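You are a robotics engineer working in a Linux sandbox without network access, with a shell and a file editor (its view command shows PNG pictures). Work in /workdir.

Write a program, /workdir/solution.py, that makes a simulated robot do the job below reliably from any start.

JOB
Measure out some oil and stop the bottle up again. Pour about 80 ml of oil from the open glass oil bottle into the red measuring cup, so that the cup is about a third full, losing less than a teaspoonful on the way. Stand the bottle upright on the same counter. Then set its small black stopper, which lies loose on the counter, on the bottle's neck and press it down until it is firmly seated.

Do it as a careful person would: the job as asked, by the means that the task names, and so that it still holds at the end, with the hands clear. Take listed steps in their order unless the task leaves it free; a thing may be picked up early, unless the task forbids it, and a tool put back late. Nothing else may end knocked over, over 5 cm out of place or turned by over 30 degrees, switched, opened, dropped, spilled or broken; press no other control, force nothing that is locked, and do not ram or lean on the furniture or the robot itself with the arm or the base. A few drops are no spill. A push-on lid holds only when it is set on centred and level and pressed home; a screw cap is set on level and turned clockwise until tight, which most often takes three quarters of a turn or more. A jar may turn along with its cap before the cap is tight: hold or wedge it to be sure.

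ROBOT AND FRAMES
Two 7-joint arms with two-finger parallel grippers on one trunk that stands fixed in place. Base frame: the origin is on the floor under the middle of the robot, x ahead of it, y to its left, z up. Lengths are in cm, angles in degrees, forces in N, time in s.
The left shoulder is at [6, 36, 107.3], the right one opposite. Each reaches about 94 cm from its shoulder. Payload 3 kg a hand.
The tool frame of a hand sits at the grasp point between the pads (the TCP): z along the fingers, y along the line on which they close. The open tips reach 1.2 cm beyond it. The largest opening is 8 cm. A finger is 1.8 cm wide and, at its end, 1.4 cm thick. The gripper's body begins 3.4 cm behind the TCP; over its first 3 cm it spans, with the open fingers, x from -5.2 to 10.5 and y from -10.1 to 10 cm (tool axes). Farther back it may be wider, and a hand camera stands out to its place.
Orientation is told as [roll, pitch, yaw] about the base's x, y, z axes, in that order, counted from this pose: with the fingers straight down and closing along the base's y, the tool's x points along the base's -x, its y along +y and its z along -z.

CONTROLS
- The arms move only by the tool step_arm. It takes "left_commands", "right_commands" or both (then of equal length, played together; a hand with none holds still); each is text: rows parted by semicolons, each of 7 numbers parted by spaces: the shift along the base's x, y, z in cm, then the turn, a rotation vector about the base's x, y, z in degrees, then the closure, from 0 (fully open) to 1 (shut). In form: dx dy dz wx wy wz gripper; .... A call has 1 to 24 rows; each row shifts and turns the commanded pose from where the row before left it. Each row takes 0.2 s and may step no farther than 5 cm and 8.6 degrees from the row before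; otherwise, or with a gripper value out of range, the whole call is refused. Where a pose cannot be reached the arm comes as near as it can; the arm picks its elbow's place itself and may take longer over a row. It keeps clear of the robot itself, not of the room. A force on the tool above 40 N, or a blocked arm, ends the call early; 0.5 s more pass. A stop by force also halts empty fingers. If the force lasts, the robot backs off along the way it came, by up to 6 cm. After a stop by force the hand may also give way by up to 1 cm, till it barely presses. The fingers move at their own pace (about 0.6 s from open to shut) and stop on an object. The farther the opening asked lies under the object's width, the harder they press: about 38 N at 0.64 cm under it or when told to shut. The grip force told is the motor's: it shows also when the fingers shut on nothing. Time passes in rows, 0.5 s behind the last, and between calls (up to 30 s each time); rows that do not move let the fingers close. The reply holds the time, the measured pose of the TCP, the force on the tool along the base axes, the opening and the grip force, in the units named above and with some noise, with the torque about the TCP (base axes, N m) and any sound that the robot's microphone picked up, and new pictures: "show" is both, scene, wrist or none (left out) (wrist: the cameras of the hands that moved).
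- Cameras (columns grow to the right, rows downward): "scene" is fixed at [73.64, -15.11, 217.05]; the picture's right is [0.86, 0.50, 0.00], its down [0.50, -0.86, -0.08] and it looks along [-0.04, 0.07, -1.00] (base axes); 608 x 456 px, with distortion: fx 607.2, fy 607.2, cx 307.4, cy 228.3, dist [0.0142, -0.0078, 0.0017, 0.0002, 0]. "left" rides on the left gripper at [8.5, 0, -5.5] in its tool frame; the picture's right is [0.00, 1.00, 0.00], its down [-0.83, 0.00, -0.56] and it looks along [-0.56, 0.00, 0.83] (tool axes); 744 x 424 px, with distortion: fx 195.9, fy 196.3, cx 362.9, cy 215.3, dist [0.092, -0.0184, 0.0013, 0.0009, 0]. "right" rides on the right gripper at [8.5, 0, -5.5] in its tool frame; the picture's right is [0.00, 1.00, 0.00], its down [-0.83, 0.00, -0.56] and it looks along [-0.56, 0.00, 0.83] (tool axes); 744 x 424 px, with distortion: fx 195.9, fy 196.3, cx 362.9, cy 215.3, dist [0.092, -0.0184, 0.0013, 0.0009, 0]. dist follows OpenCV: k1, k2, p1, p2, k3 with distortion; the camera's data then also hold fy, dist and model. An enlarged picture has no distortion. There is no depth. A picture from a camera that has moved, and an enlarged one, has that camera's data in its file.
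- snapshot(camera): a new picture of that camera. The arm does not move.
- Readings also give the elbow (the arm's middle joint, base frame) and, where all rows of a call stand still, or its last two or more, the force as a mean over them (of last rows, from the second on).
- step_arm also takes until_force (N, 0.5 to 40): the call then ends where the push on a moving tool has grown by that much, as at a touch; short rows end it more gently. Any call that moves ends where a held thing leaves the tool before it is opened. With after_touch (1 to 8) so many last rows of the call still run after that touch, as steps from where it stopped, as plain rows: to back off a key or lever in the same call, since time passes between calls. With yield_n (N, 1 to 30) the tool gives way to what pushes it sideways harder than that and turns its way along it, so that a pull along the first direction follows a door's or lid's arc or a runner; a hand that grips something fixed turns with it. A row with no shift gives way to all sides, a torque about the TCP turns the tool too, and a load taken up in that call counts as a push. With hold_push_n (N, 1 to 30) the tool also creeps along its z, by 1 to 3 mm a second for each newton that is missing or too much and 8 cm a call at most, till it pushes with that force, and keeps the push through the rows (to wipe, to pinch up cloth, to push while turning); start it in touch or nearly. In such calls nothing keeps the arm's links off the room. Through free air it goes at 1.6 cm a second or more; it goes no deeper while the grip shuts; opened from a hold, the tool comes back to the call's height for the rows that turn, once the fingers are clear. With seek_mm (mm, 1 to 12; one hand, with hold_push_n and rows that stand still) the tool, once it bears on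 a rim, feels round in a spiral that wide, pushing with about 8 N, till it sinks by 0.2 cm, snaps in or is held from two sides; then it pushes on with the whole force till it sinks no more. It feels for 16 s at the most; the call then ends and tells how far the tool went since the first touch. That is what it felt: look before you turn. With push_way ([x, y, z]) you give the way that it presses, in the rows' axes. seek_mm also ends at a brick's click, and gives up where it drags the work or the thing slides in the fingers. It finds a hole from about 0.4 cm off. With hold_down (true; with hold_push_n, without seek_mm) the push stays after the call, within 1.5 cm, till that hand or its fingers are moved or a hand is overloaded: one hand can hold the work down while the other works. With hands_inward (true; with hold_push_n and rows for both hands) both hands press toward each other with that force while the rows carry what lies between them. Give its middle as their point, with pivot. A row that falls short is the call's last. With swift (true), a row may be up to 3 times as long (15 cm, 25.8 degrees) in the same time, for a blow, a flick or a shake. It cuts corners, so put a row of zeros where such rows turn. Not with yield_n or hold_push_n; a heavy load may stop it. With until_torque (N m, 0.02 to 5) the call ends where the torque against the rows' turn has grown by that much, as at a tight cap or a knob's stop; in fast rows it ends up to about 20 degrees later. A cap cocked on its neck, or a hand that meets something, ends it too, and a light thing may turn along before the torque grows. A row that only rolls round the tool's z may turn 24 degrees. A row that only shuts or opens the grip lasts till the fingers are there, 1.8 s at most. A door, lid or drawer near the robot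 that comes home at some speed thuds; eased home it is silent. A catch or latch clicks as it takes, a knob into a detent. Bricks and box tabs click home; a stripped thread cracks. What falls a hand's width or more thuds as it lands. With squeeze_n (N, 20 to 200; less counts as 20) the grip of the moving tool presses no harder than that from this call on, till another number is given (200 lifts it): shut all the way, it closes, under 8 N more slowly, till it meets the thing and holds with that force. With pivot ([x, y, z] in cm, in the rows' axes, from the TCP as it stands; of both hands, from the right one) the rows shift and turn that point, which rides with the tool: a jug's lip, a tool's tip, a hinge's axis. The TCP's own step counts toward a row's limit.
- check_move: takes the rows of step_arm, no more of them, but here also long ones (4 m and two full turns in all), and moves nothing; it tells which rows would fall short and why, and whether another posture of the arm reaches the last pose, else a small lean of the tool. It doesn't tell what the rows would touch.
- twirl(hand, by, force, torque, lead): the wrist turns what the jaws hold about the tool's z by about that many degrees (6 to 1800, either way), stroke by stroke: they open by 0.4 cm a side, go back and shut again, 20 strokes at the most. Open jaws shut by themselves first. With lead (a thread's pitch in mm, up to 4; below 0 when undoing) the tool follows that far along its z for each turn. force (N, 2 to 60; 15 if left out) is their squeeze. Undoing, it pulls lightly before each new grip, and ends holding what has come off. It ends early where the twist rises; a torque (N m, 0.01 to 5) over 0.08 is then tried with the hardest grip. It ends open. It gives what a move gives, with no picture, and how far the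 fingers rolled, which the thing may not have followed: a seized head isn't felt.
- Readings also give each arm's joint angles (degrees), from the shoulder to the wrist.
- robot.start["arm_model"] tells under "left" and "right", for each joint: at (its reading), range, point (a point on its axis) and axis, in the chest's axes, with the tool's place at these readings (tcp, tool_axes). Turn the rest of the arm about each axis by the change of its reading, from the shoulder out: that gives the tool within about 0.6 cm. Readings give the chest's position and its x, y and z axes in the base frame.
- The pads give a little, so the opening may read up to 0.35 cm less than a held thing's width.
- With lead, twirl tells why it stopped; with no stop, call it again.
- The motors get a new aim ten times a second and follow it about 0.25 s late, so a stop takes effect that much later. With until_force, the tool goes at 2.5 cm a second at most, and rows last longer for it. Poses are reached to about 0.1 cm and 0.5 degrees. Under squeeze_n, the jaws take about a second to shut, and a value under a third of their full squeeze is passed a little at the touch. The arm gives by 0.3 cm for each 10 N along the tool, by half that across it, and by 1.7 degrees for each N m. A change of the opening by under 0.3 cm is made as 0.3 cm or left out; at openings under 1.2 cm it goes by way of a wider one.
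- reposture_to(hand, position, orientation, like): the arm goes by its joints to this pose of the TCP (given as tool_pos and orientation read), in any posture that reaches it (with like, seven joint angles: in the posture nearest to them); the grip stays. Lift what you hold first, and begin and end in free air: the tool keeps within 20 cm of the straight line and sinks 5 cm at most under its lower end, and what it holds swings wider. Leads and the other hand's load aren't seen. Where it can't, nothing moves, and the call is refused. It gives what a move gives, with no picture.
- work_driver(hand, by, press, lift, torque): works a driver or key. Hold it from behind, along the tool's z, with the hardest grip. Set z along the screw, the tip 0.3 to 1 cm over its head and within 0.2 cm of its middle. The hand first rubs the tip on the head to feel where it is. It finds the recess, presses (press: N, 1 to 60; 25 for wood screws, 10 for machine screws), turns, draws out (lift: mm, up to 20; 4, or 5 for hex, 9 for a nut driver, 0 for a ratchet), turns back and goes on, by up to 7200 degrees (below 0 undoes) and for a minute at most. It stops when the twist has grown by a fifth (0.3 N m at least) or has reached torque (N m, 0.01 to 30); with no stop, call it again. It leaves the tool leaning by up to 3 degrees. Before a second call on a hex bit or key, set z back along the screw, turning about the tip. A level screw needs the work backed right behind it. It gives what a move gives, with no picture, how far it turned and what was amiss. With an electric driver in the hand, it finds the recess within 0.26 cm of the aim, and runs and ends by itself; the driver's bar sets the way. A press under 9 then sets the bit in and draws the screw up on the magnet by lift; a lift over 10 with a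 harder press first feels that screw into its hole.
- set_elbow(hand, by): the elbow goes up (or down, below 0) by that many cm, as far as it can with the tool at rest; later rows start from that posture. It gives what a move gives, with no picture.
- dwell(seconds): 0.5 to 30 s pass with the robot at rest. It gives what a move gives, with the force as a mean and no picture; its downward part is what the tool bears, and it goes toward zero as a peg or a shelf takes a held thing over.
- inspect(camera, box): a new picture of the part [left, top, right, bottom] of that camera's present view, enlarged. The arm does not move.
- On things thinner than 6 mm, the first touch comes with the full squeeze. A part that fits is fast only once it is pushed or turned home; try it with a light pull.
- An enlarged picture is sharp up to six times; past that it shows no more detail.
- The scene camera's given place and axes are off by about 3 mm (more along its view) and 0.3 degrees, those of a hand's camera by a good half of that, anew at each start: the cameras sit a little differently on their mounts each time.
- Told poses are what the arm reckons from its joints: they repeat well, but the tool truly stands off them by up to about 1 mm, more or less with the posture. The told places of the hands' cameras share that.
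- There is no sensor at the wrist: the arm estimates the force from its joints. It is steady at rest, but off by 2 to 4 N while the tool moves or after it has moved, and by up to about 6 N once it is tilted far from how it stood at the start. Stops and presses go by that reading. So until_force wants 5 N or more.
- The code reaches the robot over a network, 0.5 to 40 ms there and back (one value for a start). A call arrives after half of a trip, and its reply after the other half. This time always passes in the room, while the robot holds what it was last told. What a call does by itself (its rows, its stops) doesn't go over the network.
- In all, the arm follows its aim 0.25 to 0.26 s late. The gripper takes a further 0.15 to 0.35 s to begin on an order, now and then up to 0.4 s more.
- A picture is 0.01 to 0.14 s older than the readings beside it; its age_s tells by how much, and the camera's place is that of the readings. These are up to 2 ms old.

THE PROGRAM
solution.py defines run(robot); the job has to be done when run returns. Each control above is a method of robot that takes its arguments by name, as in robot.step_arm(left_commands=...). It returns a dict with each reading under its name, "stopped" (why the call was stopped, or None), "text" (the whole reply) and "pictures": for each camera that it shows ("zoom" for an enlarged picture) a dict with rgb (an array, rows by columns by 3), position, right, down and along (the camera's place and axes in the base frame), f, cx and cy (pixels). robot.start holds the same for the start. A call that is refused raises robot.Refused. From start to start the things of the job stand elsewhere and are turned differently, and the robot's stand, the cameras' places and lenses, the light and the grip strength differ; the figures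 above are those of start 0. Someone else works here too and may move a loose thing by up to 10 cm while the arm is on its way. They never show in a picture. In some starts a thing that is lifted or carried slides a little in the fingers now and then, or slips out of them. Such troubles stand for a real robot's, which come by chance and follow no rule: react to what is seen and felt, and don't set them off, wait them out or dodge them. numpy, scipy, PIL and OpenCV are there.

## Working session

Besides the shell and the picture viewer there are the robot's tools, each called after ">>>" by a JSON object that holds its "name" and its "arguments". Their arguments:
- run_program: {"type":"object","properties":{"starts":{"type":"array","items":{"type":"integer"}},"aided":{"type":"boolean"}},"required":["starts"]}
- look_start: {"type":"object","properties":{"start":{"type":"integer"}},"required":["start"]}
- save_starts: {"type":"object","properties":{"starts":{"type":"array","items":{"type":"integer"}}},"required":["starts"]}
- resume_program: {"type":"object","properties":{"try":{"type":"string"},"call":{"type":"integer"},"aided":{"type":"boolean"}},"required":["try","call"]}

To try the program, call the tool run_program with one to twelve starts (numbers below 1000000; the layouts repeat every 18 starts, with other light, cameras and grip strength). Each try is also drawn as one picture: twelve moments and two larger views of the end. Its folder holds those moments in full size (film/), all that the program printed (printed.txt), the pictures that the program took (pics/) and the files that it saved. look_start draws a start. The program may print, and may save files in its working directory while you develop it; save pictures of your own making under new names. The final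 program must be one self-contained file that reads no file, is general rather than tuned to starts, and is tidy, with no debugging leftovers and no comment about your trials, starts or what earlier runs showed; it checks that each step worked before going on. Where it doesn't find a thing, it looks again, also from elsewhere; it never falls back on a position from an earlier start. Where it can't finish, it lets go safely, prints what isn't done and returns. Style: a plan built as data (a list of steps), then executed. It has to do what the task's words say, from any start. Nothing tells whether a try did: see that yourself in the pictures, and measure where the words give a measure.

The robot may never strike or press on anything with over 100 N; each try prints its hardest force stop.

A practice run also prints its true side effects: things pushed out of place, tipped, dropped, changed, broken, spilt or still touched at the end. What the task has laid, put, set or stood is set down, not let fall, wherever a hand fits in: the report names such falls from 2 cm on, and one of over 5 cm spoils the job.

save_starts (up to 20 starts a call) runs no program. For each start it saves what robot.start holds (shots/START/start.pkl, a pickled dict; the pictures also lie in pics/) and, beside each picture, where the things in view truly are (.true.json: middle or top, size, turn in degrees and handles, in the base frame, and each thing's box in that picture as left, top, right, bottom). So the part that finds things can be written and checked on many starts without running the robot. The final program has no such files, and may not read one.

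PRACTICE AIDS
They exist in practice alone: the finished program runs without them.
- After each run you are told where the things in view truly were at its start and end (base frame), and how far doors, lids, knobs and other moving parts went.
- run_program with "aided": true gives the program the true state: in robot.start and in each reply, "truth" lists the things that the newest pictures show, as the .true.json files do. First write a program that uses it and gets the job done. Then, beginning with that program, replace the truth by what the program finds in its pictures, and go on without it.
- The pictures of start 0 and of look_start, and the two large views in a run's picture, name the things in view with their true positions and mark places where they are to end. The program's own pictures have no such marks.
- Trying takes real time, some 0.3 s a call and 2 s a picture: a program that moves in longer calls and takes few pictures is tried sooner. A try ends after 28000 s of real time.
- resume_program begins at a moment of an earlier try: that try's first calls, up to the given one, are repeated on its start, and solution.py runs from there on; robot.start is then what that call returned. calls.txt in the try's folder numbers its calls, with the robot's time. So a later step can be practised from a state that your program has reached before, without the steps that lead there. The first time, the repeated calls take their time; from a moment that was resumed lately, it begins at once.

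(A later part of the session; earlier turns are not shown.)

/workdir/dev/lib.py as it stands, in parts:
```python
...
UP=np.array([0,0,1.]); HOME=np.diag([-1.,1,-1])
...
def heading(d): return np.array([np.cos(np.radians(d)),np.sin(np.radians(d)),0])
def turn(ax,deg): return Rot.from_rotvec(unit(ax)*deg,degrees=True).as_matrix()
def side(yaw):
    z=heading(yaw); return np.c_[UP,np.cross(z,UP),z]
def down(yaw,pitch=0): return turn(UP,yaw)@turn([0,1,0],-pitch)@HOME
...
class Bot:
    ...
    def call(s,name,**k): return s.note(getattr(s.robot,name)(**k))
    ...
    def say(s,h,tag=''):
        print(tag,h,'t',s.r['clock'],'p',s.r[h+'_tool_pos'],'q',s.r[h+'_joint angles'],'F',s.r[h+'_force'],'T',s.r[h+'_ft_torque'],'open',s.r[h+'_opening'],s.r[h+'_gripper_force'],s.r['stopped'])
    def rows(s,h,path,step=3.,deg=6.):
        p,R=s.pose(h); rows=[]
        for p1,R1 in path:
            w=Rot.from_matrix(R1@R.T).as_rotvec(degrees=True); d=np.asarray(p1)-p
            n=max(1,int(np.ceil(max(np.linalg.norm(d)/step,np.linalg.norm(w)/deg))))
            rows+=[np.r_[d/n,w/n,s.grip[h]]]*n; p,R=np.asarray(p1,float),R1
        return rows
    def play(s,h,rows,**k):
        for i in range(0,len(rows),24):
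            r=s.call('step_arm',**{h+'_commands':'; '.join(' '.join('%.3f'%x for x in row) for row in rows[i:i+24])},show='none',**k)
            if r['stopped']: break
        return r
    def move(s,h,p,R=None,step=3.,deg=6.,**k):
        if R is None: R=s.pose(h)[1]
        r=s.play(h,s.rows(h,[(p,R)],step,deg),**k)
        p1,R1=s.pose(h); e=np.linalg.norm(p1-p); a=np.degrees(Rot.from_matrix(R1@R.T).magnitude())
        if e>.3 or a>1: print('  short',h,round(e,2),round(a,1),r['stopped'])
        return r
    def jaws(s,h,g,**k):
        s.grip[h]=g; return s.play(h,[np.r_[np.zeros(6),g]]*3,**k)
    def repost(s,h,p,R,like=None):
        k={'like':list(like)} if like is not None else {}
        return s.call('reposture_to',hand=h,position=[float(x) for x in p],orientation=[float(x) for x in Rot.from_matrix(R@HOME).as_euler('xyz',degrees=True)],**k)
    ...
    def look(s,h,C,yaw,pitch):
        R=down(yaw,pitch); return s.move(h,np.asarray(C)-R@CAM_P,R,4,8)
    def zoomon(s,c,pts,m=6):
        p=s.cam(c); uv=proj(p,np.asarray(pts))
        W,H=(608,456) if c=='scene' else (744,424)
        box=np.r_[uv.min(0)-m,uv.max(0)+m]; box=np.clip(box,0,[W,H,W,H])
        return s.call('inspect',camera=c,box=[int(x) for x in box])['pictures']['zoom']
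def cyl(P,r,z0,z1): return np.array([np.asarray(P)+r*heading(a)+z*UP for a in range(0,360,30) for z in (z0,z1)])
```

View /workdir/pics/a.png

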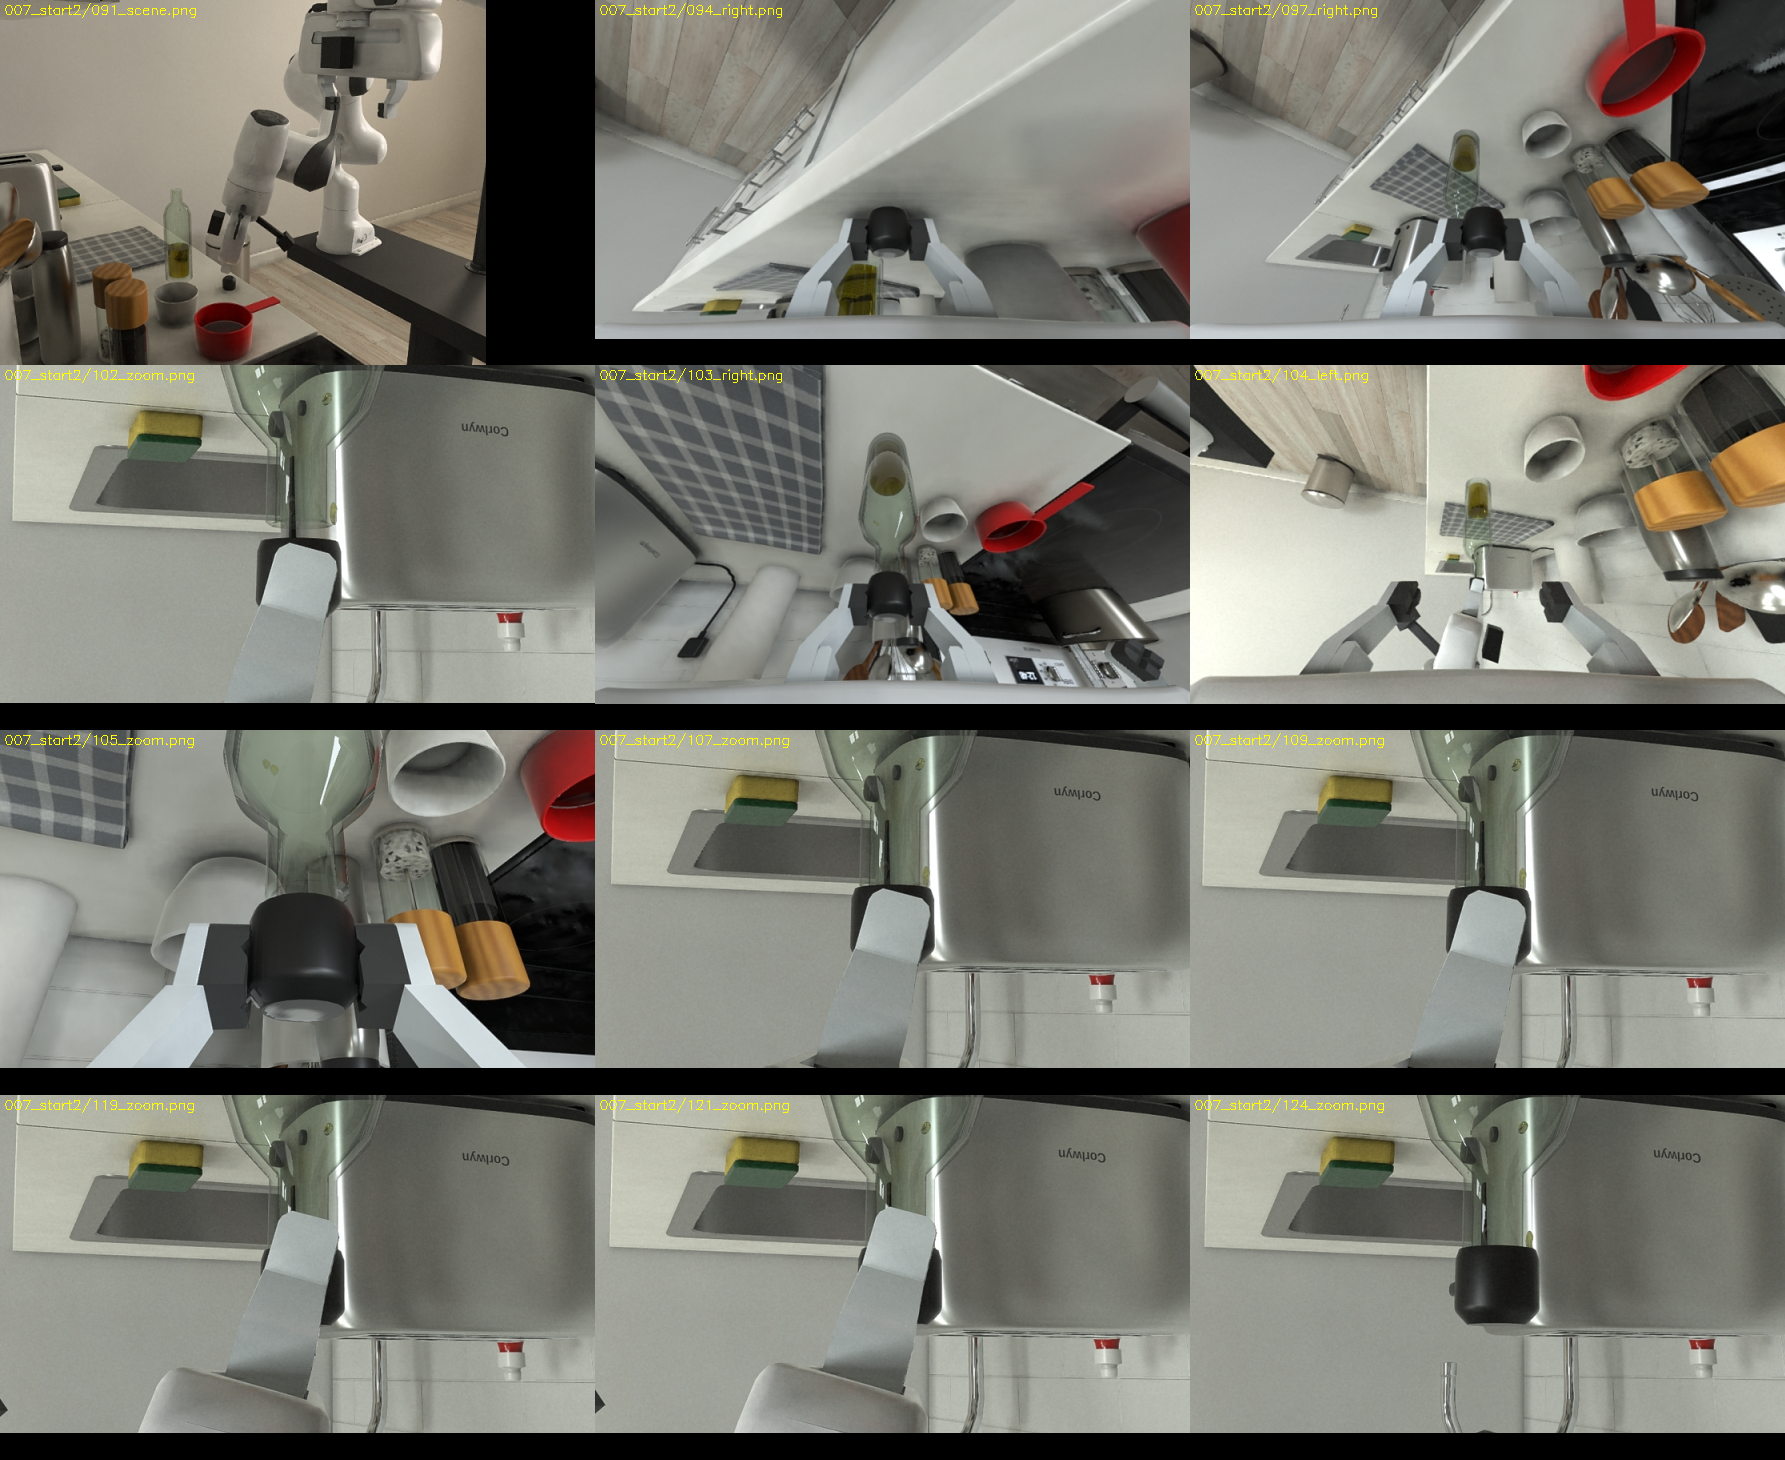

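```bash
cd /workdir; cat > solution.py <<'E'
import sys; sys.path.insert(0,'/workdir/dev')
from lib import *
def run(robot):
    b=Bot(robot)
    B=np.array([75.2,-13.2,91.5]); S=np.array([69.2,-4,91.5])
    def see(tag=''):
        b.zoomon('left',cyl(B,2,15,23)); b.say('right',tag); print('    ',b.truth['oil bottle']['centre'],b.truth['oil bottle']['tilt'],b.truth['oil bottle stopper']['centre'],b.truth['oil bottle stopper']['tilt'])
    b.grip['right']=1
    for off in [.7,.55,.4,.3,.2,.1]:
        B[:2]=b.truth['oil bottle']['centre'][:2]
        b.move('right',B+[off,0,20.7],down(18,15),1); see(off)
        r=b.play('right',[np.r_[0,0,-.1,0,0,0,1]]*16,until_force=18); print(r['text'].split('\n')[-2:], r.keys() if 'snap' in r['text'] else ''); see('press')
        if 'snap' in r['text']: break
        b.play('right',[np.r_[0,0,.3,0,0,0,1]]*4)
    print(r['text'])
    for k in range(3):
        b.play('right',[np.r_[0,0,.2,0,0,0,1]]*2); see('up')
    b.play('right',[np.r_[0,0,-.2,0,0,0,1]]*3); see('down')
    b.jaws('right',.65); b.jaws('right',.5); b.move('right',B+[0,0,25]); see()
E
```

```text
(no output)
```

>>> {"name": "resume_program", "arguments": {"try": "runs/007_start2", "call": 84, "aided": true}}

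```text
start 2: the program ran to its end; ended at 131 s after 41 calls; force stops 0; side effects: none; picture: runs/008_start2/film.png
truly, at the start (base frame, cm): oil bottle middle [78.5, -14.5, 100.7], turned -140.0 degrees; measuring cup middle [77.2, 11.5, 94.0], turned 90.0 degrees; right counter top [90.0, -30.0, 91.5], turned -90.0 degrees
truly, at the end (base frame, cm): oil bottle middle [75.3, -13.3, 100.7], turned -133.0 degrees; measuring cup middle [77.2, 11.5, 94.0], turned 90.0 degrees; right counter top [90.0, -30.0, 91.5], turned -90.0 degrees; oil bottle stopper middle [75.3, -13.3, 111.1], turned -32.0 degrees; small cup middle [82.2, -0.5, 93.8], turned -90.0 degrees; salt mill top middle [94.4, 3.6, 102.7], turned to -0.0 degrees (shut 0.0, open 360.0); pepper mill top middle [94.7, 9.7, 102.7], turned to -0.0 degrees (shut 0.0, open 360.0); canister lid middle [101.5, -0.4, 110.1], turned -90.0 degrees; salt mill middle [94.4, 3.6, 95.9], turned -90.0 degrees; pepper mill middle [94.7, 9.7, 95.9], turned -90.0 degrees; tea towel middle [86.0, -32.8, 91.8], its own corners [[69.3, -21.4, 91.6], [69.5, -21.9, 91.8], [70.1, -21.8, 91.9], [70.6, -21.8, 92.1]], 27% lying open; steel canister middle [101.5, -0.4, 100.5], turned -90.0 degrees; cooking spoon middle [110.9, 0.3, 104.7], turned 144.0 degrees; garlic bulb middle [105.5, -8.0, 96.7], turned -90.0 degrees; ladle middle [111.0, 3.7, 102.7], turned 82.0 degrees; garlic bulb middle [107.0, -13.0, 96.7], turned -20.0 degrees
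truly, parts that move: salt mill top turns from 0 (shut) to 360 (open) degrees: -0 at the start, -0 to -0 on the way, -0 at the end; pepper mill top turns from 0 (shut) to 360 (open) degrees: -0 at the start, -0 to -0 on the way, -0 at the end
 1
['chest axes: [[1.0, 0.0, 0.0004], [0.0, 1.0, -0.0001], [-0.0004, 0.0001, 1.0]]', 'heard: snap'] dict_keys(['stopped', 'text', 'clock', 'left_tool_pos', 'left_orientation', 'left_force', 'left_ft_torque', 'left_opening', 'left_gripper_force', 'left_joint angles', 'left_elbow', 'right_tool_pos', 'right_orientation', 'right_force', 'right_ft_torque', 'right_opening', 'right_gripper_force', 'right_joint angles', 'right_elbow', "right joints allow a turn about the tool's z of", 'chest position', 'chest axes', 'heard', 'truth', 'pictures'])
press right t 123.1 p [75.37, -13.1, 111.6] q [15.5, 23.3, 3.3, 84.5, -1.6, 57.0, 1.0] F [-3.2, 0.5, 13.3] T [-0.08, 0.23, 0.08] open 2.42 38.9 None
     [75.3, -13.2, 100.8] 0 [75.4, -13.2, 111.1] 0
clock: 123.1
left_tool_pos: [70.32, 3.16, 113.91]
left_orientation: [-0.1, -35.0, -71.6]
left_force: [1.6, 0.9, 0.3]
left_ft_torque: [0.08, 0.33, -0.11]
left_opening: 8.0
left_gripper_force: 0.1
left_joint angles: [14.0, 17.9, 9.7, 93.4, 30.9, 48.9, -65.4]
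left_elbow: [22.6, 30.4, 134.91]
right_tool_pos: [75.37, -13.1, 111.6]
right_orientation: [0.0, -15.3, 18.1]
right_force: [-3.2, 0.5, 13.3]
right_ft_torque: [-0.08, 0.23, 0.08]
right_opening: 2.42
right_gripper_force: 38.9
right_joint angles: [15.5, 23.3, 3.3, 84.5, -1.6, 57.0, 1.0]
right_elbow: [25.18, -30.2, 133.1]
right joints allow a turn about the tool's z of: [120.0, -220.0]
chest position: [-0.02, -0.0, 107.31]
chest axes: [[1.0, 0.0, 0.0004], [0.0, 1.0, -0.0001], [-0.0004, 0.0001, 1.0]]
heard: snap
up right t 124.1 p [75.39, -13.11, 111.61] q [15.5, 23.3, 3.3, 84.4, -1.6, 57.1, 0.9] F [-2.1, 0.1, 7.7] T [0.03, 0.12, 0.08] open 2.42 39.0 None
     [75.3, -13.2, 100.8] 0 [75.4, -13.2, 111.1] 0
up right t 125.0 p [75.43, -13.15, 111.6] q [15.4, 23.5, 3.4, 84.1, -1.5, 57.4, 0.8] F [-1.7, 0.0, 2.9] T [0.28, 0.1, 0.12] open 2.42 39.5 None
     [75.4, -13.2, 100.8] 1 [75.5, -13.2, 111.1] 1
up right t 126.0 p [75.37, -13.26, 111.75] q [15.6, 23.4, 3.3, 84.0, -1.8, 57.9, 1.0] F [-1.9, -0.4, -2.6] T [-0.09, 0.06, 0.18] open 2.46 39.1 None
     [75.3, -13.3, 100.9] 1 [75.4, -13.3, 111.3] 1
down right t 127.2 p [75.42, -13.21, 111.61] q [15.5, 23.4, 3.3, 84.3, -1.8, 57.4, 1.0] F [-2.6, -1.0, 4.1] T [-0.05, 0.19, 0.21] open 2.46 38.7 None
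     [75.3, -13.3, 100.8] 0 [75.4, -13.3, 111.1] 0
 right t 130.9 p [75.3, -13.16, 116.51] q [15.6, 22.8, 3.4, 78.0, -1.7, 64.2, 1.0] F [0.5, 0.4, 0.9] T [-0.16, 0.21, 0.05] open 4.06 0.1 None
     [75.3, -13.3, 100.7] 0 [75.3, -13.3, 111.1] 0
```

```bash
cd /workdir; sed -E 's/q \[[^]]*\]//' runs/008_start2/printed.txt | cut -c1-330 | grep -v -E "^(left|right|chest)"
```

```text
0.7 right t 89.7 p [75.86, -13.17, 112.11]  F [0.0, -0.4, 1.5] T [0.01, 0.36, 0.16] open 2.42 38.8 None
     [75.2, -13.2, 100.7] 0 [75.8, -13.2, 111.6] 0
['chest position: [-0.02, -0.0, 107.31]', 'chest axes: [[1.0, 0.0, 0.0004], [0.0, 1.0, 0.0], [-0.0004, 0.0, 1.0]]'] 
press right t 93.5 p [75.82, -13.16, 111.59]  F [-1.1, -1.5, 15.0] T [0.08, 0.47, 0.23] open 2.42 38.6 None
     [75.3, -13.2, 100.7] 0 [75.8, -13.2, 111.1] 0
0.55 right t 95.6 p [75.9, -13.21, 112.21]  F [1.6, 0.7, 0.4] T [-0.12, 0.3, 0.0] open 2.42 39.2 None
     [75.3, -13.2, 100.7] 0 [75.9, -13.3, 111.7] 0
['chest position: [-0.01, -0.0, 107.31]', 'chest axes: [[1.0, 0.0, 0.0003], [0.0, 1.0, 0.0], [-0.0003, 0.0, 1.0]]'] 
press right t 99.4 p [75.84, -13.19, 111.59]  F [-0.3, 1.0, 13.2] T [-0.24, 0.43, -0.02] open 2.42 39.3 None
     [75.3, -13.2, 100.7] 0 [75.9, -13.3, 111.1] 0
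0.4 right t 101.6 p [75.68, -13.22, 112.27]  F [0.7, 0.5, 1.4] T [-0.25, 0.51, 0.0] open 2.42 38.7 None
     [75.3, -13.2, 100.7] 0 [75.7, -13.3, 111.8] 0
['chest position: [-0.01, -0.0, 107.31]', 'chest axes: [[1.0, 0.0, 0.0003], [0.0, 1.0, -0.0001], [-0.0003, 0.0001, 1.0]]'] 
press right t 105.4 p [75.7, -13.23, 111.59]  F [-0.9, -1.3, 14.8] T [0.0, 0.23, 0.22] open 2.42 38.9 None
     [75.3, -13.2, 100.7] 0 [75.7, -13.3, 111.1] 0
0.3 right t 107.5 p [75.62, -13.16, 112.18]  F [-0.9, -0.2, 0.6] T [-0.16, 0.23, 0.02] open 2.42 39.0 None
     [75.3, -13.2, 100.7] 0 [75.6, -13.2, 111.7] 0
['chest position: [-0.02, 0.01, 107.31]', 'chest axes: [[1.0, 0.0, 0.0004], [0.0, 1.0, -0.0001], [-0.0004, 0.0001, 1.0]]'] 
press right t 111.3 p [75.58, -13.15, 111.58]  F [0.8, -1.5, 16.1] T [0.01, 0.53, 0.25] open 2.42 39.3 None
     [75.3, -13.2, 100.7] 0 [75.6, -13.2, 111.1] 0
0.2 right t 113.4 p [75.45, -13.2, 112.2]  F [0.1, 1.3, -0.4] T [-0.34, 0.29, 0.08] open 2.42 38.6 None
     [75.3, -13.2, 100.7] 0 [75.5, -13.3, 111.7] 0
['chest position: [-0.01, -0.0, 107.31]', 'chest axes: [[1.0, 0.0, 0.0003], [0.0, 1.0, 0.0], [-0.0003, 0.0, 1.0]]'] 
press right t 117.2 p [75.48, -13.21, 111.58]  F [-0.3, 0.4, 12.8] T [-0.27, 0.29, 0.03] open 2.42 39.1 None
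     [75.3, -13.2, 100.7] 0 [75.5, -13.3, 111.1] 0
0.1 right t 119.3 p [75.47, -13.25, 112.26]  F [-0.3, 0.2, 2.3] T [-0.17, 0.37, 0.09] open 2.42 39.0 None
     [75.3, -13.2, 100.7] 0 [75.5, -13.3, 111.8] 1
['chest axes: [[1.0, 0.0, 0.0004], [0.0, 1.0, -0.0001], [-0.0004, 0.0001, 1.0]]', 'heard: snap'] dict_keys(['stopped', 'text', 'clock', 'left_tool_pos', 'left_orientation', 'left_force', 'left_ft_torque', 'left_opening', 'left_gripper_force', 'left_joint angles', 'left_elbow', 'right_tool_pos', 'right_orientation', 'right_force'
press right t 123.1 p [75.37, -13.1, 111.6]  F [-3.2, 0.5, 13.3] T [-0.08, 0.23, 0.08] open 2.42 38.9 None
     [75.3, -13.2, 100.8] 0 [75.4, -13.2, 111.1] 0
clock: 123.1
heard: snap
up right t 124.1 p [75.39, -13.11, 111.61]  F [-2.1, 0.1, 7.7] T [0.03, 0.12, 0.08] open 2.42 39.0 None
     [75.3, -13.2, 100.8] 0 [75.4, -13.2, 111.1] 0
up right t 125.0 p [75.43, -13.15, 111.6]  F [-1.7, 0.0, 2.9] T [0.28, 0.1, 0.12] open 2.42 39.5 None
     [75.4, -13.2, 100.8] 1 [75.5, -13.2, 111.1] 1
up right t 126.0 p [75.37, -13.26, 111.75]  F [-1.9, -0.4, -2.6] T [-0.09, 0.06, 0.18] open 2.46 39.1 None
     [75.3, -13.3, 100.9] 1 [75.4, -13.3, 111.3] 1
down right t 127.2 p [75.42, -13.21, 111.61]  F [-2.6, -1.0, 4.1] T [-0.05, 0.19, 0.21] open 2.46 38.7 None
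     [75.3, -13.3, 100.8] 0 [75.4, -13.3, 111.1] 0
 right t 130.9 p [75.3, -13.16, 116.51]  F [0.5, 0.4, 0.9] T [-0.16, 0.21, 0.05] open 4.06 0.1 None
     [75.3, -13.3, 100.7] 0 [75.3, -13.3, 111.1] 0
```

```bash
cd /workdir; cat > solution.py <<'E'
import sys,json,warnings; sys.path.insert(0,'/workdir/dev'); warnings.simplefilter('ignore')
from lib import *
import pickle
def run(robot):
    b=Bot(robot); log=[]
    def T(n):
        t=b.truth[n]; P=np.array(t['centre'],float)
        if n=='measuring cup': P-=2.95*heading(t['yaw']+90)
        P[2]=91.5; return P
    def rec(tag,p):
        log.append(dict(tag=tag,pic=p,truth=dict(b.truth),read={k:v for k,v in b.r.items() if k.startswith(('left','right','clock'))}))
        pickle.dump(log,open('log.pkl','wb'))
        f=lambda n:(b.truth[n]['centre'],b.truth[n]['tilt']) if n in b.truth else None
        print(tag,b.r['clock'],'TCP',b.r['right_tool_pos'],b.r['right_opening'],'B',f('oil bottle'),'C',f('measuring cup'),'S',f('oil bottle stopper'))
    def snap(c): return b.call('snapshot',camera=c)['pictures'][c]
    B=T('oil bottle'); C=T('measuring cup')
    b.look('left',C+[-3,8,35],-85,5); rec('survey',b.zoomon('left',np.r_[cyl(C,7,0,5),cyl(B,16,0,0),cyl(B,3,0,19)]))
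    b.look('left',C+[-2,19,25],-85,12)
    b.move('right',[48,-22,130]); b.repost('right',[50,-22,127],side(-5),like=[30,-30,-5,145,-130,40,-45])
    a=heading(-5)
    for dist in (16,7):
        for k in range(3):
            B=T('oil bottle'); b.move('right',B-dist*a+9*UP,side(-5)); rec('pre%d'%dist,b.zoomon('right',cyl(B,4,0,19.5)))
            if np.linalg.norm(B-T('oil bottle'))<.5: break
    b.move('right',B+9*UP,side(-5),2); rec('in',snap('right'))
    b.jaws('right',1.)
    b.move('right',B+17*UP,side(-5),1.5); rec('lift',snap('right'))
    rec('cup',b.zoomon('left',cyl(C,6,0,5))); C=T('measuring cup')
    mu,beta=60,52; d=heading(mu)
    def pose(tilt):
        M=turn(np.cross(UP,d),tilt); t=np.radians(tilt); h=max(8.5,5.5+18.5*np.cos(t)+1.6*np.sin(t))
        return C-1.0*d+h*UP-M@(9.5*UP+1.1*d),M@side(mu-90+beta)
    b.move('right',[min(B[0],C[0]-5),B[1],108.5],side(-5))
    b.play('right',b.rows('right',[pose(t) for t in (50,60,70,76)],2,4)); b.say('right'); rec('tilted',snap('right')); rec('tiltedL',b.zoomon('left',np.r_[cyl(C,6,0,5),cyl(C-10*d,4,8,13)]))
    for tilt in [80,82,84,86,87,88,89]:
        b.move('right',*pose(tilt),1,2); b.call('dwell',seconds=1.5); rec('pour%d'%tilt,b.zoomon('left',cyl(C,6,0,5)))
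    b.say('right')
    b.play('right',b.rows('right',[pose(t) for t in (70,60,50)],2,5)); rec('done',b.zoomon('left',cyl(C,6,0,5)))
    B2=B.copy()
    while np.hypot(B2[0]-6,B2[1]+36)>77: B2[0]-=.5
    b.move('right',B2+17*UP,side(-5),2,4); rec('back',snap('right'))
    b.move('right',B2+10.5*UP,side(-5),2,4)
    b.move('right',B2+7.5*UP,side(-5),.2,4,until_force=6)
    for o in (5.4,5.8,6.4,8): b.jaws('right',1-o/8)
    b.move('right',B2-16*a+9*UP,side(-5)); rec('stood',b.zoomon('right',cyl(B2,4,0,19.5)))
    B=T('oil bottle')
    b.look('left',[62,32,125],-72,20)
    b.move('right',[min(55,B[0]-16),-22,112]); b.move('right',[50,-22,127]); b.repost('right',[50,-20,130],down(20,15),like=[20,-15,0,105,0,75,0])
    S=T('oil bottle stopper'); b.grip['right']=1-5/8
    def clear(yaw):
        R=down(yaw,15); q=R.T@(B+8*UP-S); return np.hypot(max(abs(q[1])-10.1,0),max(-5.2-q[0],q[0]-10.5,0))-2.7
    for h in (24,7):
        for k in range(3):
            S=T('oil bottle stopper'); yaw=max(range(-60,61,5),key=lambda y:min(clear(y),3)-.005*abs(y-15))
            b.move('right',S+h*UP,down(yaw,15)); rec('stop%d'%h,b.zoomon('right',cyl(S,12 if h>10 else 4,0,3)))
            if np.linalg.norm(S-T('oil bottle stopper'))<.5: break
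    print('yaw',yaw,clear(yaw))
    b.move('right',S+1.85*UP,down(yaw,15),1); b.jaws('right',1.)
    b.move('right',S+23*UP,down(yaw,15)); rec('slift',snap('right'))
    ya=np.degrees(np.arctan2(B[1]+36,B[0]-6))
    b.move('right',B+23*UP,down(ya,15))
    b.look('left',B+26*heading(ya+90)+20*UP,ya-90,35); b.say('left')
    b.move('right',B+20.9*UP,down(ya,15),1)
    rec('neckL',b.zoomon('left',cyl(B,3.5,1,22)));rec('neckL2',b.zoomon('left',cyl(B,2,16,22))); rec('neckR',b.zoomon('right',cyl(B,3,1,21)))
    for k in range(4):
        e=T('oil bottle')-T('oil bottle stopper')
        b.play('right',[np.r_[e[0],e[1],0,0,0,0,1]])
        r=b.play('right',[np.r_[0,0,-.125,0,0,0,1]]*24,until_force=20); b.say('right',r.get('heard')); rec('press',b.zoomon('left',cyl(B,2,16,22)))
        if 'snap' in str(r.get('heard')): break
        b.move('right',b.pose('right')[0]+.1*UP);b.move('right',b.pose('right')[0]+.6*UP)
    b.play('right',[np.r_[0,0,.3,0,0,0,1]]*3); b.say('right')
    for o in (2.8,3.4,5): b.jaws('right',1-o/8)
    b.move('right',B+30*UP); rec('end',b.zoomon('left',cyl(B,3.5,1,22)))
E
```

```text
(no output)
```

>>> {"name": "run_program", "arguments": {"starts": [0,1,3,4,5,6,7,8,9,10,11,12], "aided": true}}

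```text
start 0: the program ran to its end; ended at 98 s after 79 calls; force stops 0; side effects: none; picture: runs/009_start0/film.png
truly, at the start (base frame, cm): oil bottle middle [74.1, -15.1, 100.7], turned 68.0 degrees; measuring cup middle [82.1, 8.9, 94.0], turned -105.0 degrees; right counter top [95.0, -30.0, 91.5], turned -90.0 degrees; oil bottle stopper middle [71.4, -4.0, 92.6], turned -90.0 degrees; pepper mill top middle [96.9, 9.7, 102.7], turned to -0.0 degrees (shut 0.0, open 360.0); small cup middle [84.4, -0.5, 93.8], turned -90.0 degrees; salt mill top middle [96.6, 3.6, 102.7], turned to -0.0 degrees (shut 0.0, open 360.0); pepper mill middle [96.9, 9.7, 95.9], turned -90.0 degrees
truly, at the end (base frame, cm): oil bottle middle [74.1, -15.2, 100.7], turned 68.0 degrees; measuring cup middle [82.1, 8.9, 94.0], turned -105.0 degrees; right counter top [95.0, -30.0, 91.5], turned -90.0 degrees; oil bottle stopper middle [74.1, -15.2, 111.1], turned -32.0 degrees; small cup middle [84.4, -0.5, 93.8], turned -90.0 degrees; salt mill top middle [96.6, 3.6, 102.7], turned to -0.0 degrees (shut 0.0, open 360.0); pepper mill top middle [96.9, 9.7, 102.7], turned to -0.0 degrees (shut 0.0, open 360.0); salt mill middle [96.6, 3.6, 95.9], turned -90.0 degrees; pepper mill middle [96.9, 9.7, 95.9], turned -90.0 degrees; canister lid middle [103.7, -0.4, 110.1], turned -90.0 degrees; steel canister middle [103.7, -0.4, 100.5], turned -90.0 degrees; tea towel middle [91.0, -32.8, 91.8], its own corners [[74.3, -21.4, 91.6], [74.5, -21.9, 91.8], [75.2, -21.8, 91.9], [75.6, -21.8, 92.1]], 27% lying open; ladle middle [113.3, 3.7, 102.7], turned 82.0 degrees; cooking spoon middle [113.2, 0.3, 104.7], turned 144.0 degrees; garlic bulb middle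 [107.7, -8.0, 96.7], turned -90.0 degrees; garlic bulb middle [109.2, -13.0, 96.7], turned -20.0 degrees
truly, parts that move: pepper mill top turns from 0 (shut) to 360 (open) degrees: -0 at the start, -0 to -0 on the way, -0 at the end; salt mill top turns from 0 (shut) to 360 (open) degrees: -0 at the start, -0 to -0 on the way, -0 at the end
.3 B ([74.2, 0.8, 100.7], 88) C ([82.1, 8.9, 94.0], 0) S ([71.4, -4.0, 92.6], 0)
pour89 42.9 TCP [73.97, 0.55, 100.91] 5.3 B ([74.1, 0.9, 100.9], 89) C ([82.1, 8.9, 94.0], 0) S ([71.4, -4.0, 92.6], 0)
 right t 42.9 p [73.97, 0.55, 100.91] q [23.9, 37.1, 13.7, 81.2, -53.0, 55.7, -177.1] F [0.6, 2.4, -4.1] T [-0.05, -0.06, -0.4] open 5.3 38.1 None
done 45.2 TCP [74.73, 1.93, 104.86] 5.3 B ([74.9, 2.2, 105.0], 50) C ([82.1, 8.9, 94.0], 0) S ([71.4, -4.0, 92.6], 0)
back 49.0 TCP [74.14, -15.0, 108.48] 5.3 B ([74.1, -15.0, 108.8], 0) C ([82.1, 8.9, 94.0], 0) S ([71.4, -4.0, 92.6], 0)
  short right 1.43 0.3 stopped in row 11 (right hand): the force on the tool changed by as much as was asked; the commanded pose now lies on the row's line, as far along as the tool got
stood 60.9 TCP [58.17, -13.66, 100.46] 8.0 B ([74.2, -15.1, 100.7], 0) C ([82.1, 8.9, 94.0], 0) S ([71.4, -4.0, 92.6], 0)
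stop24 73.0 TCP [71.5, -4.08, 115.6] 4.99 B ([74.2, -15.1, 100.7], 0) C ([82.1, 8.9, 94.0], 0) S ([71.4, -4.0, 92.6], 0)
stop7 75.5 TCP [71.34, -3.97, 98.38] 4.99 B ([74.2, -15.1, 100.7], 0) C ([82.1, 8.9, 94.0], 0) S ([71.4, -4.0, 92.6], 0)
yaw -40 3.1342154720277247
slift 80.8 TCP [71.38, -3.97, 114.52] 2.42 B ([74.2, -15.1, 100.7], 0) C ([82.1, 8.9, 94.0], 0) S ([71.4, -4.0, 113.8], 0)
 left t 85.3 p [69.54, 0.07, 111.9] q [6.2, 20.7, 22.3, 94.2, 25.1, 44.5, -62.2] F [-1.7, 0.5, -0.7] T [-0.25, -0.11, 0.23] open 8.0 0.0 None
neckL 86.4 TCP [74.23, -15.12, 112.38] 2.42 B ([74.2, -15.1, 100.7], 0) C ([82.1, 8.9, 94.0], 0) S ([74.2, -15.1, 111.7], 0)
neckL2 86.4 TCP [74.23, -15.12, 112.38] 2.42 B ([74.2, -15.1, 100.7], 0) C ([82.1, 8.9, 94.0], 0) S ([74.2, -15.1, 111.7], 0)
neckR 86.4 TCP [74.23, -15.12, 112.38] 2.42 B ([74.2, -15.1, 100.7], 0) C ([82.1, 8.9, 94.0], 0) S ([74.3, -15.1, 111.7], 0)
snap right t 91.1 p [74.15, -15.13, 111.8] q [6.0, 19.9, 13.0, 89.9, -5.7, 55.2, 3.4] F [-1.5, 0.2, 1.5] T [-0.13, -0.2, 0.01] open 2.42 37.1 stopped in row 17 (right hand): the force on the tool changed by as much as was asked; the commanded pose now lies on the row's line, as far along as the tool got
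press 91.1 TCP [74.15, -15.13, 111.8] 2.42 B ([74.2, -15.1, 100.7], 0) C ([82.1, 8.9, 94.0], 0) S ([74.2, -15.1, 111.1], 0)
 right t 92.3 p [74.18, -15.12, 112.56] q [6.0, 20.0, 13.1, 88.4, -5.6, 57.1, 2.8] F [0.4, 1.1, -6.1] T [-0.17, -0.1, -0.27] open 2.42 37.9 None
end 97.5 TCP [74.11, -15.1, 121.49] 4.99 B ([74.1, -15.2, 100.7], 0) C ([82.1, 8.9, 94.0], 0) S ([74.1, -15.2, 111.1], 0)

start 1: the program ran to its end; ended at 100 s after 79 calls; force stops 0; side effects: none; picture: runs/009_start1/film.png
truly, at the start (base frame, cm): oil bottle middle [78.1, -16.3, 100.7], turned -131.0 degrees; measuring cup middle [76.9, 3.9, 94.0], turned -105.0 degrees; right counter top [90.0, -35.0, 91.5], turned -90.0 degrees; oil bottle stopper middle [66.2, -9.0, 92.6], turned -90.0 degrees
truly, at the end (base frame, cm): oil bottle middle [78.0, -16.5, 100.7], turned -131.0 degrees; measuring cup middle [76.9, 3.9, 94.0], turned -105.0 degrees; right counter top [90.0, -35.0, 91.5], turned -90.0 degrees; oil bottle stopper middle [78.0, -16.5, 111.1], turned -88.0 degrees; salt mill top middle [91.4, -1.4, 102.7], turned to -0.0 degrees (shut 0.0, open 360.0); small cup middle [79.2, -5.5, 93.8], turned -90.0 degrees; pepper mill top middle [91.7, 4.7, 102.7], turned to -0.0 degrees (shut 0.0, open 360.0); salt mill middle [91.4, -1.4, 95.9], turned -90.0 degrees; pepper mill middle [91.7, 4.7, 95.9], turned -90.0 degrees; canister lid middle [98.5, -5.4, 110.1], turned -90.0 degrees; steel canister middle [98.5, -5.4, 100.5], turned -90.0 degrees; ladle middle [108.0, -1.3, 102.7], turned 82.0 degrees; cooking spoon middle [107.9, -4.7, 104.7], turned 144.0 degrees; garlic bulb middle [102.5, -13.0, 96.7], turned -90.0 degrees; wooden spoon middle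 [109.8, -6.5, 106.2], turned 127.0 degrees; wooden spoon middle [110.1, 0.8, 105.0], turned -151.0 degrees
truly, parts that move: pepper mill top turns from 0 (shut) to 360 (open) degrees: -0 at the start, -0 to -0 on the way, -0 at the end; salt mill top turns from 0 (shut) to 360 (open) degrees: -0 at the start, -0 to -0 on the way, -0 at the end
[68.9, -4.3, 100.9], 88) C ([76.9, 3.9, 94.0], 0) S ([66.2, -9.0, 92.6], 0)
pour89 47.3 TCP [68.8, -4.44, 100.92] 5.28 B ([68.9, -4.3, 101.0], 89) C ([76.9, 3.9, 94.0], 0) S ([66.2, -9.0, 92.6], 0)
 right t 47.3 p [68.8, -4.44, 100.92] q [26.0, 23.7, 6.9, 101.4, -51.6, 47.2, -174.2] F [-0.6, -0.2, -5.0] T [-0.29, -0.25, -0.06] open 5.28 23.5 None
done 49.7 TCP [69.54, -3.1, 104.94] 5.28 B ([69.6, -3.0, 105.1], 50) C ([76.9, 3.9, 94.0], 0) S ([66.2, -9.0, 92.6], 0)
back 53.3 TCP [78.03, -16.4, 108.43] 5.28 B ([78.1, -16.4, 108.7], 0) C ([76.9, 3.9, 94.0], 0) S ([66.2, -9.0, 92.6], 0)
  short right 1.52 0.1 stopped in row 11 (right hand): the force on the tool changed by as much as was asked; the commanded pose now lies on the row's line, as far along as the tool got
stood 65.3 TCP [62.12, -14.95, 100.48] 7.98 B ([78.2, -16.3, 100.7], 0) C ([76.9, 3.9, 94.0], 0) S ([66.2, -9.0, 92.6], 0)
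stop24 76.3 TCP [66.22, -9.04, 115.38] 4.98 B ([78.2, -16.3, 100.7], 0) C ([76.9, 3.9, 94.0], 0) S ([66.2, -9.0, 92.6], 0)
stop7 78.1 TCP [66.2, -8.95, 98.48] 4.98 B ([78.2, -16.3, 100.7], 0) C ([76.9, 3.9, 94.0], 0) S ([66.2, -9.0, 92.6], 0)
yaw 15 3.541965839270593
slift 84.1 TCP [66.17, -9.05, 114.47] 2.43 B ([78.2, -16.3, 100.7], 0) C ([76.9, 3.9, 94.0], 0) S ([66.1, -9.1, 113.7], 1)
 left t 87.7 p [74.13, -1.0, 111.9] q [10.7, 30.1, 17.4, 79.4, 23.0, 50.7, -61.7] F [1.0, 0.8, -0.7] T [0.06, 0.02, 0.02] open 8.02 0.1 None
neckL 88.9 TCP [78.2, -16.2, 112.41] 2.43 B ([78.2, -16.3, 100.7], 0) C ([76.9, 3.9, 94.0], 0) S ([78.1, -16.3, 111.6], 1)
neckL2 88.9 TCP [78.2, -16.2, 112.41] 2.43 B ([78.2, -16.3, 100.7], 0) C ([76.9, 3.9, 94.0], 0) S ([78.2, -16.3, 111.6], 1)
neckR 88.9 TCP [78.2, -16.2, 112.41] 2.43 B ([78.2, -16.3, 100.7], 0) C ([76.9, 3.9, 94.0], 0) S ([78.2, -16.3, 111.6], 1)
snap right t 93.8 p [78.2, -16.3, 111.89] q [14.1, 26.9, 1.5, 78.5, -0.8, 59.2, 0.5] F [-0.3, 0.2, 0.1] T [-0.13, -0.16, 0.16] open 2.43 23.8 stopped in row 17 (right hand): the force on the tool changed by as much as was asked; the commanded pose now lies on the row's line, as far along as the tool got
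press 93.8 TCP [78.2, -16.3, 111.89] 2.43 B ([78.2, -16.3, 100.7], 0) C ([76.9, 3.9, 94.0], 0) S ([78.2, -16.3, 111.1], 0)
 right t 95.0 p [78.23, -16.24, 112.63] q [14.2, 27.3, 1.5, 76.5, -1.0, 61.5, 0.6] F [-1.5, -0.9, -4.4] T [-0.02, -0.07, 0.08] open 2.43 23.7 None
end 100.3 TCP [78.15, -16.29, 121.48] 5.02 B ([78.0, -16.5, 100.7], 0) C ([76.9, 3.9, 94.0], 0) S ([78.0, -16.5, 111.1], 0)

start 3: the program ran to its end; ended at 99 s after 79 calls; force stops 0; side effects: none; picture: runs/009_start3/film.png
truly, at the start (base frame, cm): oil bottle middle [71.7, -7.5, 100.7], turned 108.0 degrees; measuring cup middle [71.9, 16.1, 94.0], turned -94.0 degrees; right counter top [90.0, -25.0, 91.5], turned -90.0 degrees; oil bottle stopper middle [68.1, 1.0, 92.6], turned -90.0 degrees
truly, at the end (base frame, cm): oil bottle middle [71.9, -8.0, 100.7], turned 105.0 degrees; measuring cup middle [71.9, 16.1, 94.0], turned -94.0 degrees; right counter top [90.0, -25.0, 91.5], turned -90.0 degrees; oil bottle stopper middle [71.9, -8.0, 111.1], turned -6.0 degrees; small cup middle [81.1, 4.5, 93.8], turned -90.0 degrees; salt mill top middle [93.3, 8.6, 102.7], turned to 0.0 degrees (shut 0.0, open 360.0); pepper mill top middle [93.6, 14.7, 102.7], turned to -0.0 degrees (shut 0.0, open 360.0); salt mill middle [93.3, 8.6, 95.9], turned -90.0 degrees; canister lid middle [100.4, 4.6, 110.1], turned -90.0 degrees; pepper mill middle [93.6, 14.7, 95.9], turned -90.0 degrees; steel canister middle [100.4, 4.6, 100.5], turned -90.0 degrees; tea towel middle [86.0, -27.8, 91.8], its own corners [[69.3, -16.4, 91.6], [69.5, -16.9, 91.8], [70.2, -16.8, 91.9], [70.6, -16.8, 92.1]], 27% lying open; cooking spoon middle [109.8, 5.3, 104.7], turned 144.0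 degrees; ladle middle [109.9, 8.7, 102.7], turned 82.0 degrees; garlic bulb middle [104.4, -3.0, 96.7], turned -90.0 degrees; garlic bulb middle [105.9, -8.0, 96.7], turned -20.0 degrees
truly, parts that move: pepper mill top turns from 0 (shut) to 360 (open) degrees: -0 at the start, -0 to -0 on the way, -0 at the end; salt mill top turns from 0 (shut) to 360 (open) degrees: 0 at the start, 0 to 0 on the way, 0 at the end; toaster cancel button slides from 0 (shut) to 2 (open) mm: -0 at the start, -0 to -0 on the way, -0 at the end
7.17, 100.75] 5.36 B ([63.9, 7.4, 100.6], 87) C ([71.9, 16.1, 94.0], 0) S ([68.1, 1.0, 92.6], 0)
pour89 44.0 TCP [63.67, 7.2, 100.92] 5.36 B ([63.9, 7.5, 100.8], 89) C ([71.9, 16.1, 94.0], 0) S ([68.1, 1.0, 92.6], 0)
 right t 44.0 p [63.67, 7.2, 100.92] q [26.4, 31.1, 21.9, 91.0, -56.6, 61.5, -165.8] F [0.1, -2.2, -2.8] T [0.21, 0.01, 0.09] open 5.36 32.3 None
done 46.3 TCP [64.45, 8.5, 104.81] 5.32 B ([64.7, 8.8, 104.9], 49) C ([71.9, 16.1, 94.0], 0) S ([68.1, 1.0, 92.6], 0)
back 49.9 TCP [71.62, -7.45, 108.64] 5.32 B ([71.7, -7.5, 108.9], 1) C ([71.9, 16.1, 94.0], 0) S ([68.1, 1.0, 92.6], 0)
  short right 1.47 0.3 stopped in row 11 (right hand): the force on the tool changed by as much as was asked; the commanded pose now lies on the row's line, as far along as the tool got
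stood 61.1 TCP [55.7, -6.02, 100.43] 8.02 B ([71.9, -7.6, 100.7], 0) C ([71.9, 16.1, 94.0], 0) S ([68.1, 1.0, 92.6], 0)
stop24 74.3 TCP [68.1, 1.1, 115.52] 5.02 B ([71.9, -7.6, 100.7], 0) C ([71.9, 16.1, 94.0], 0) S ([68.1, 1.0, 92.6], 0)
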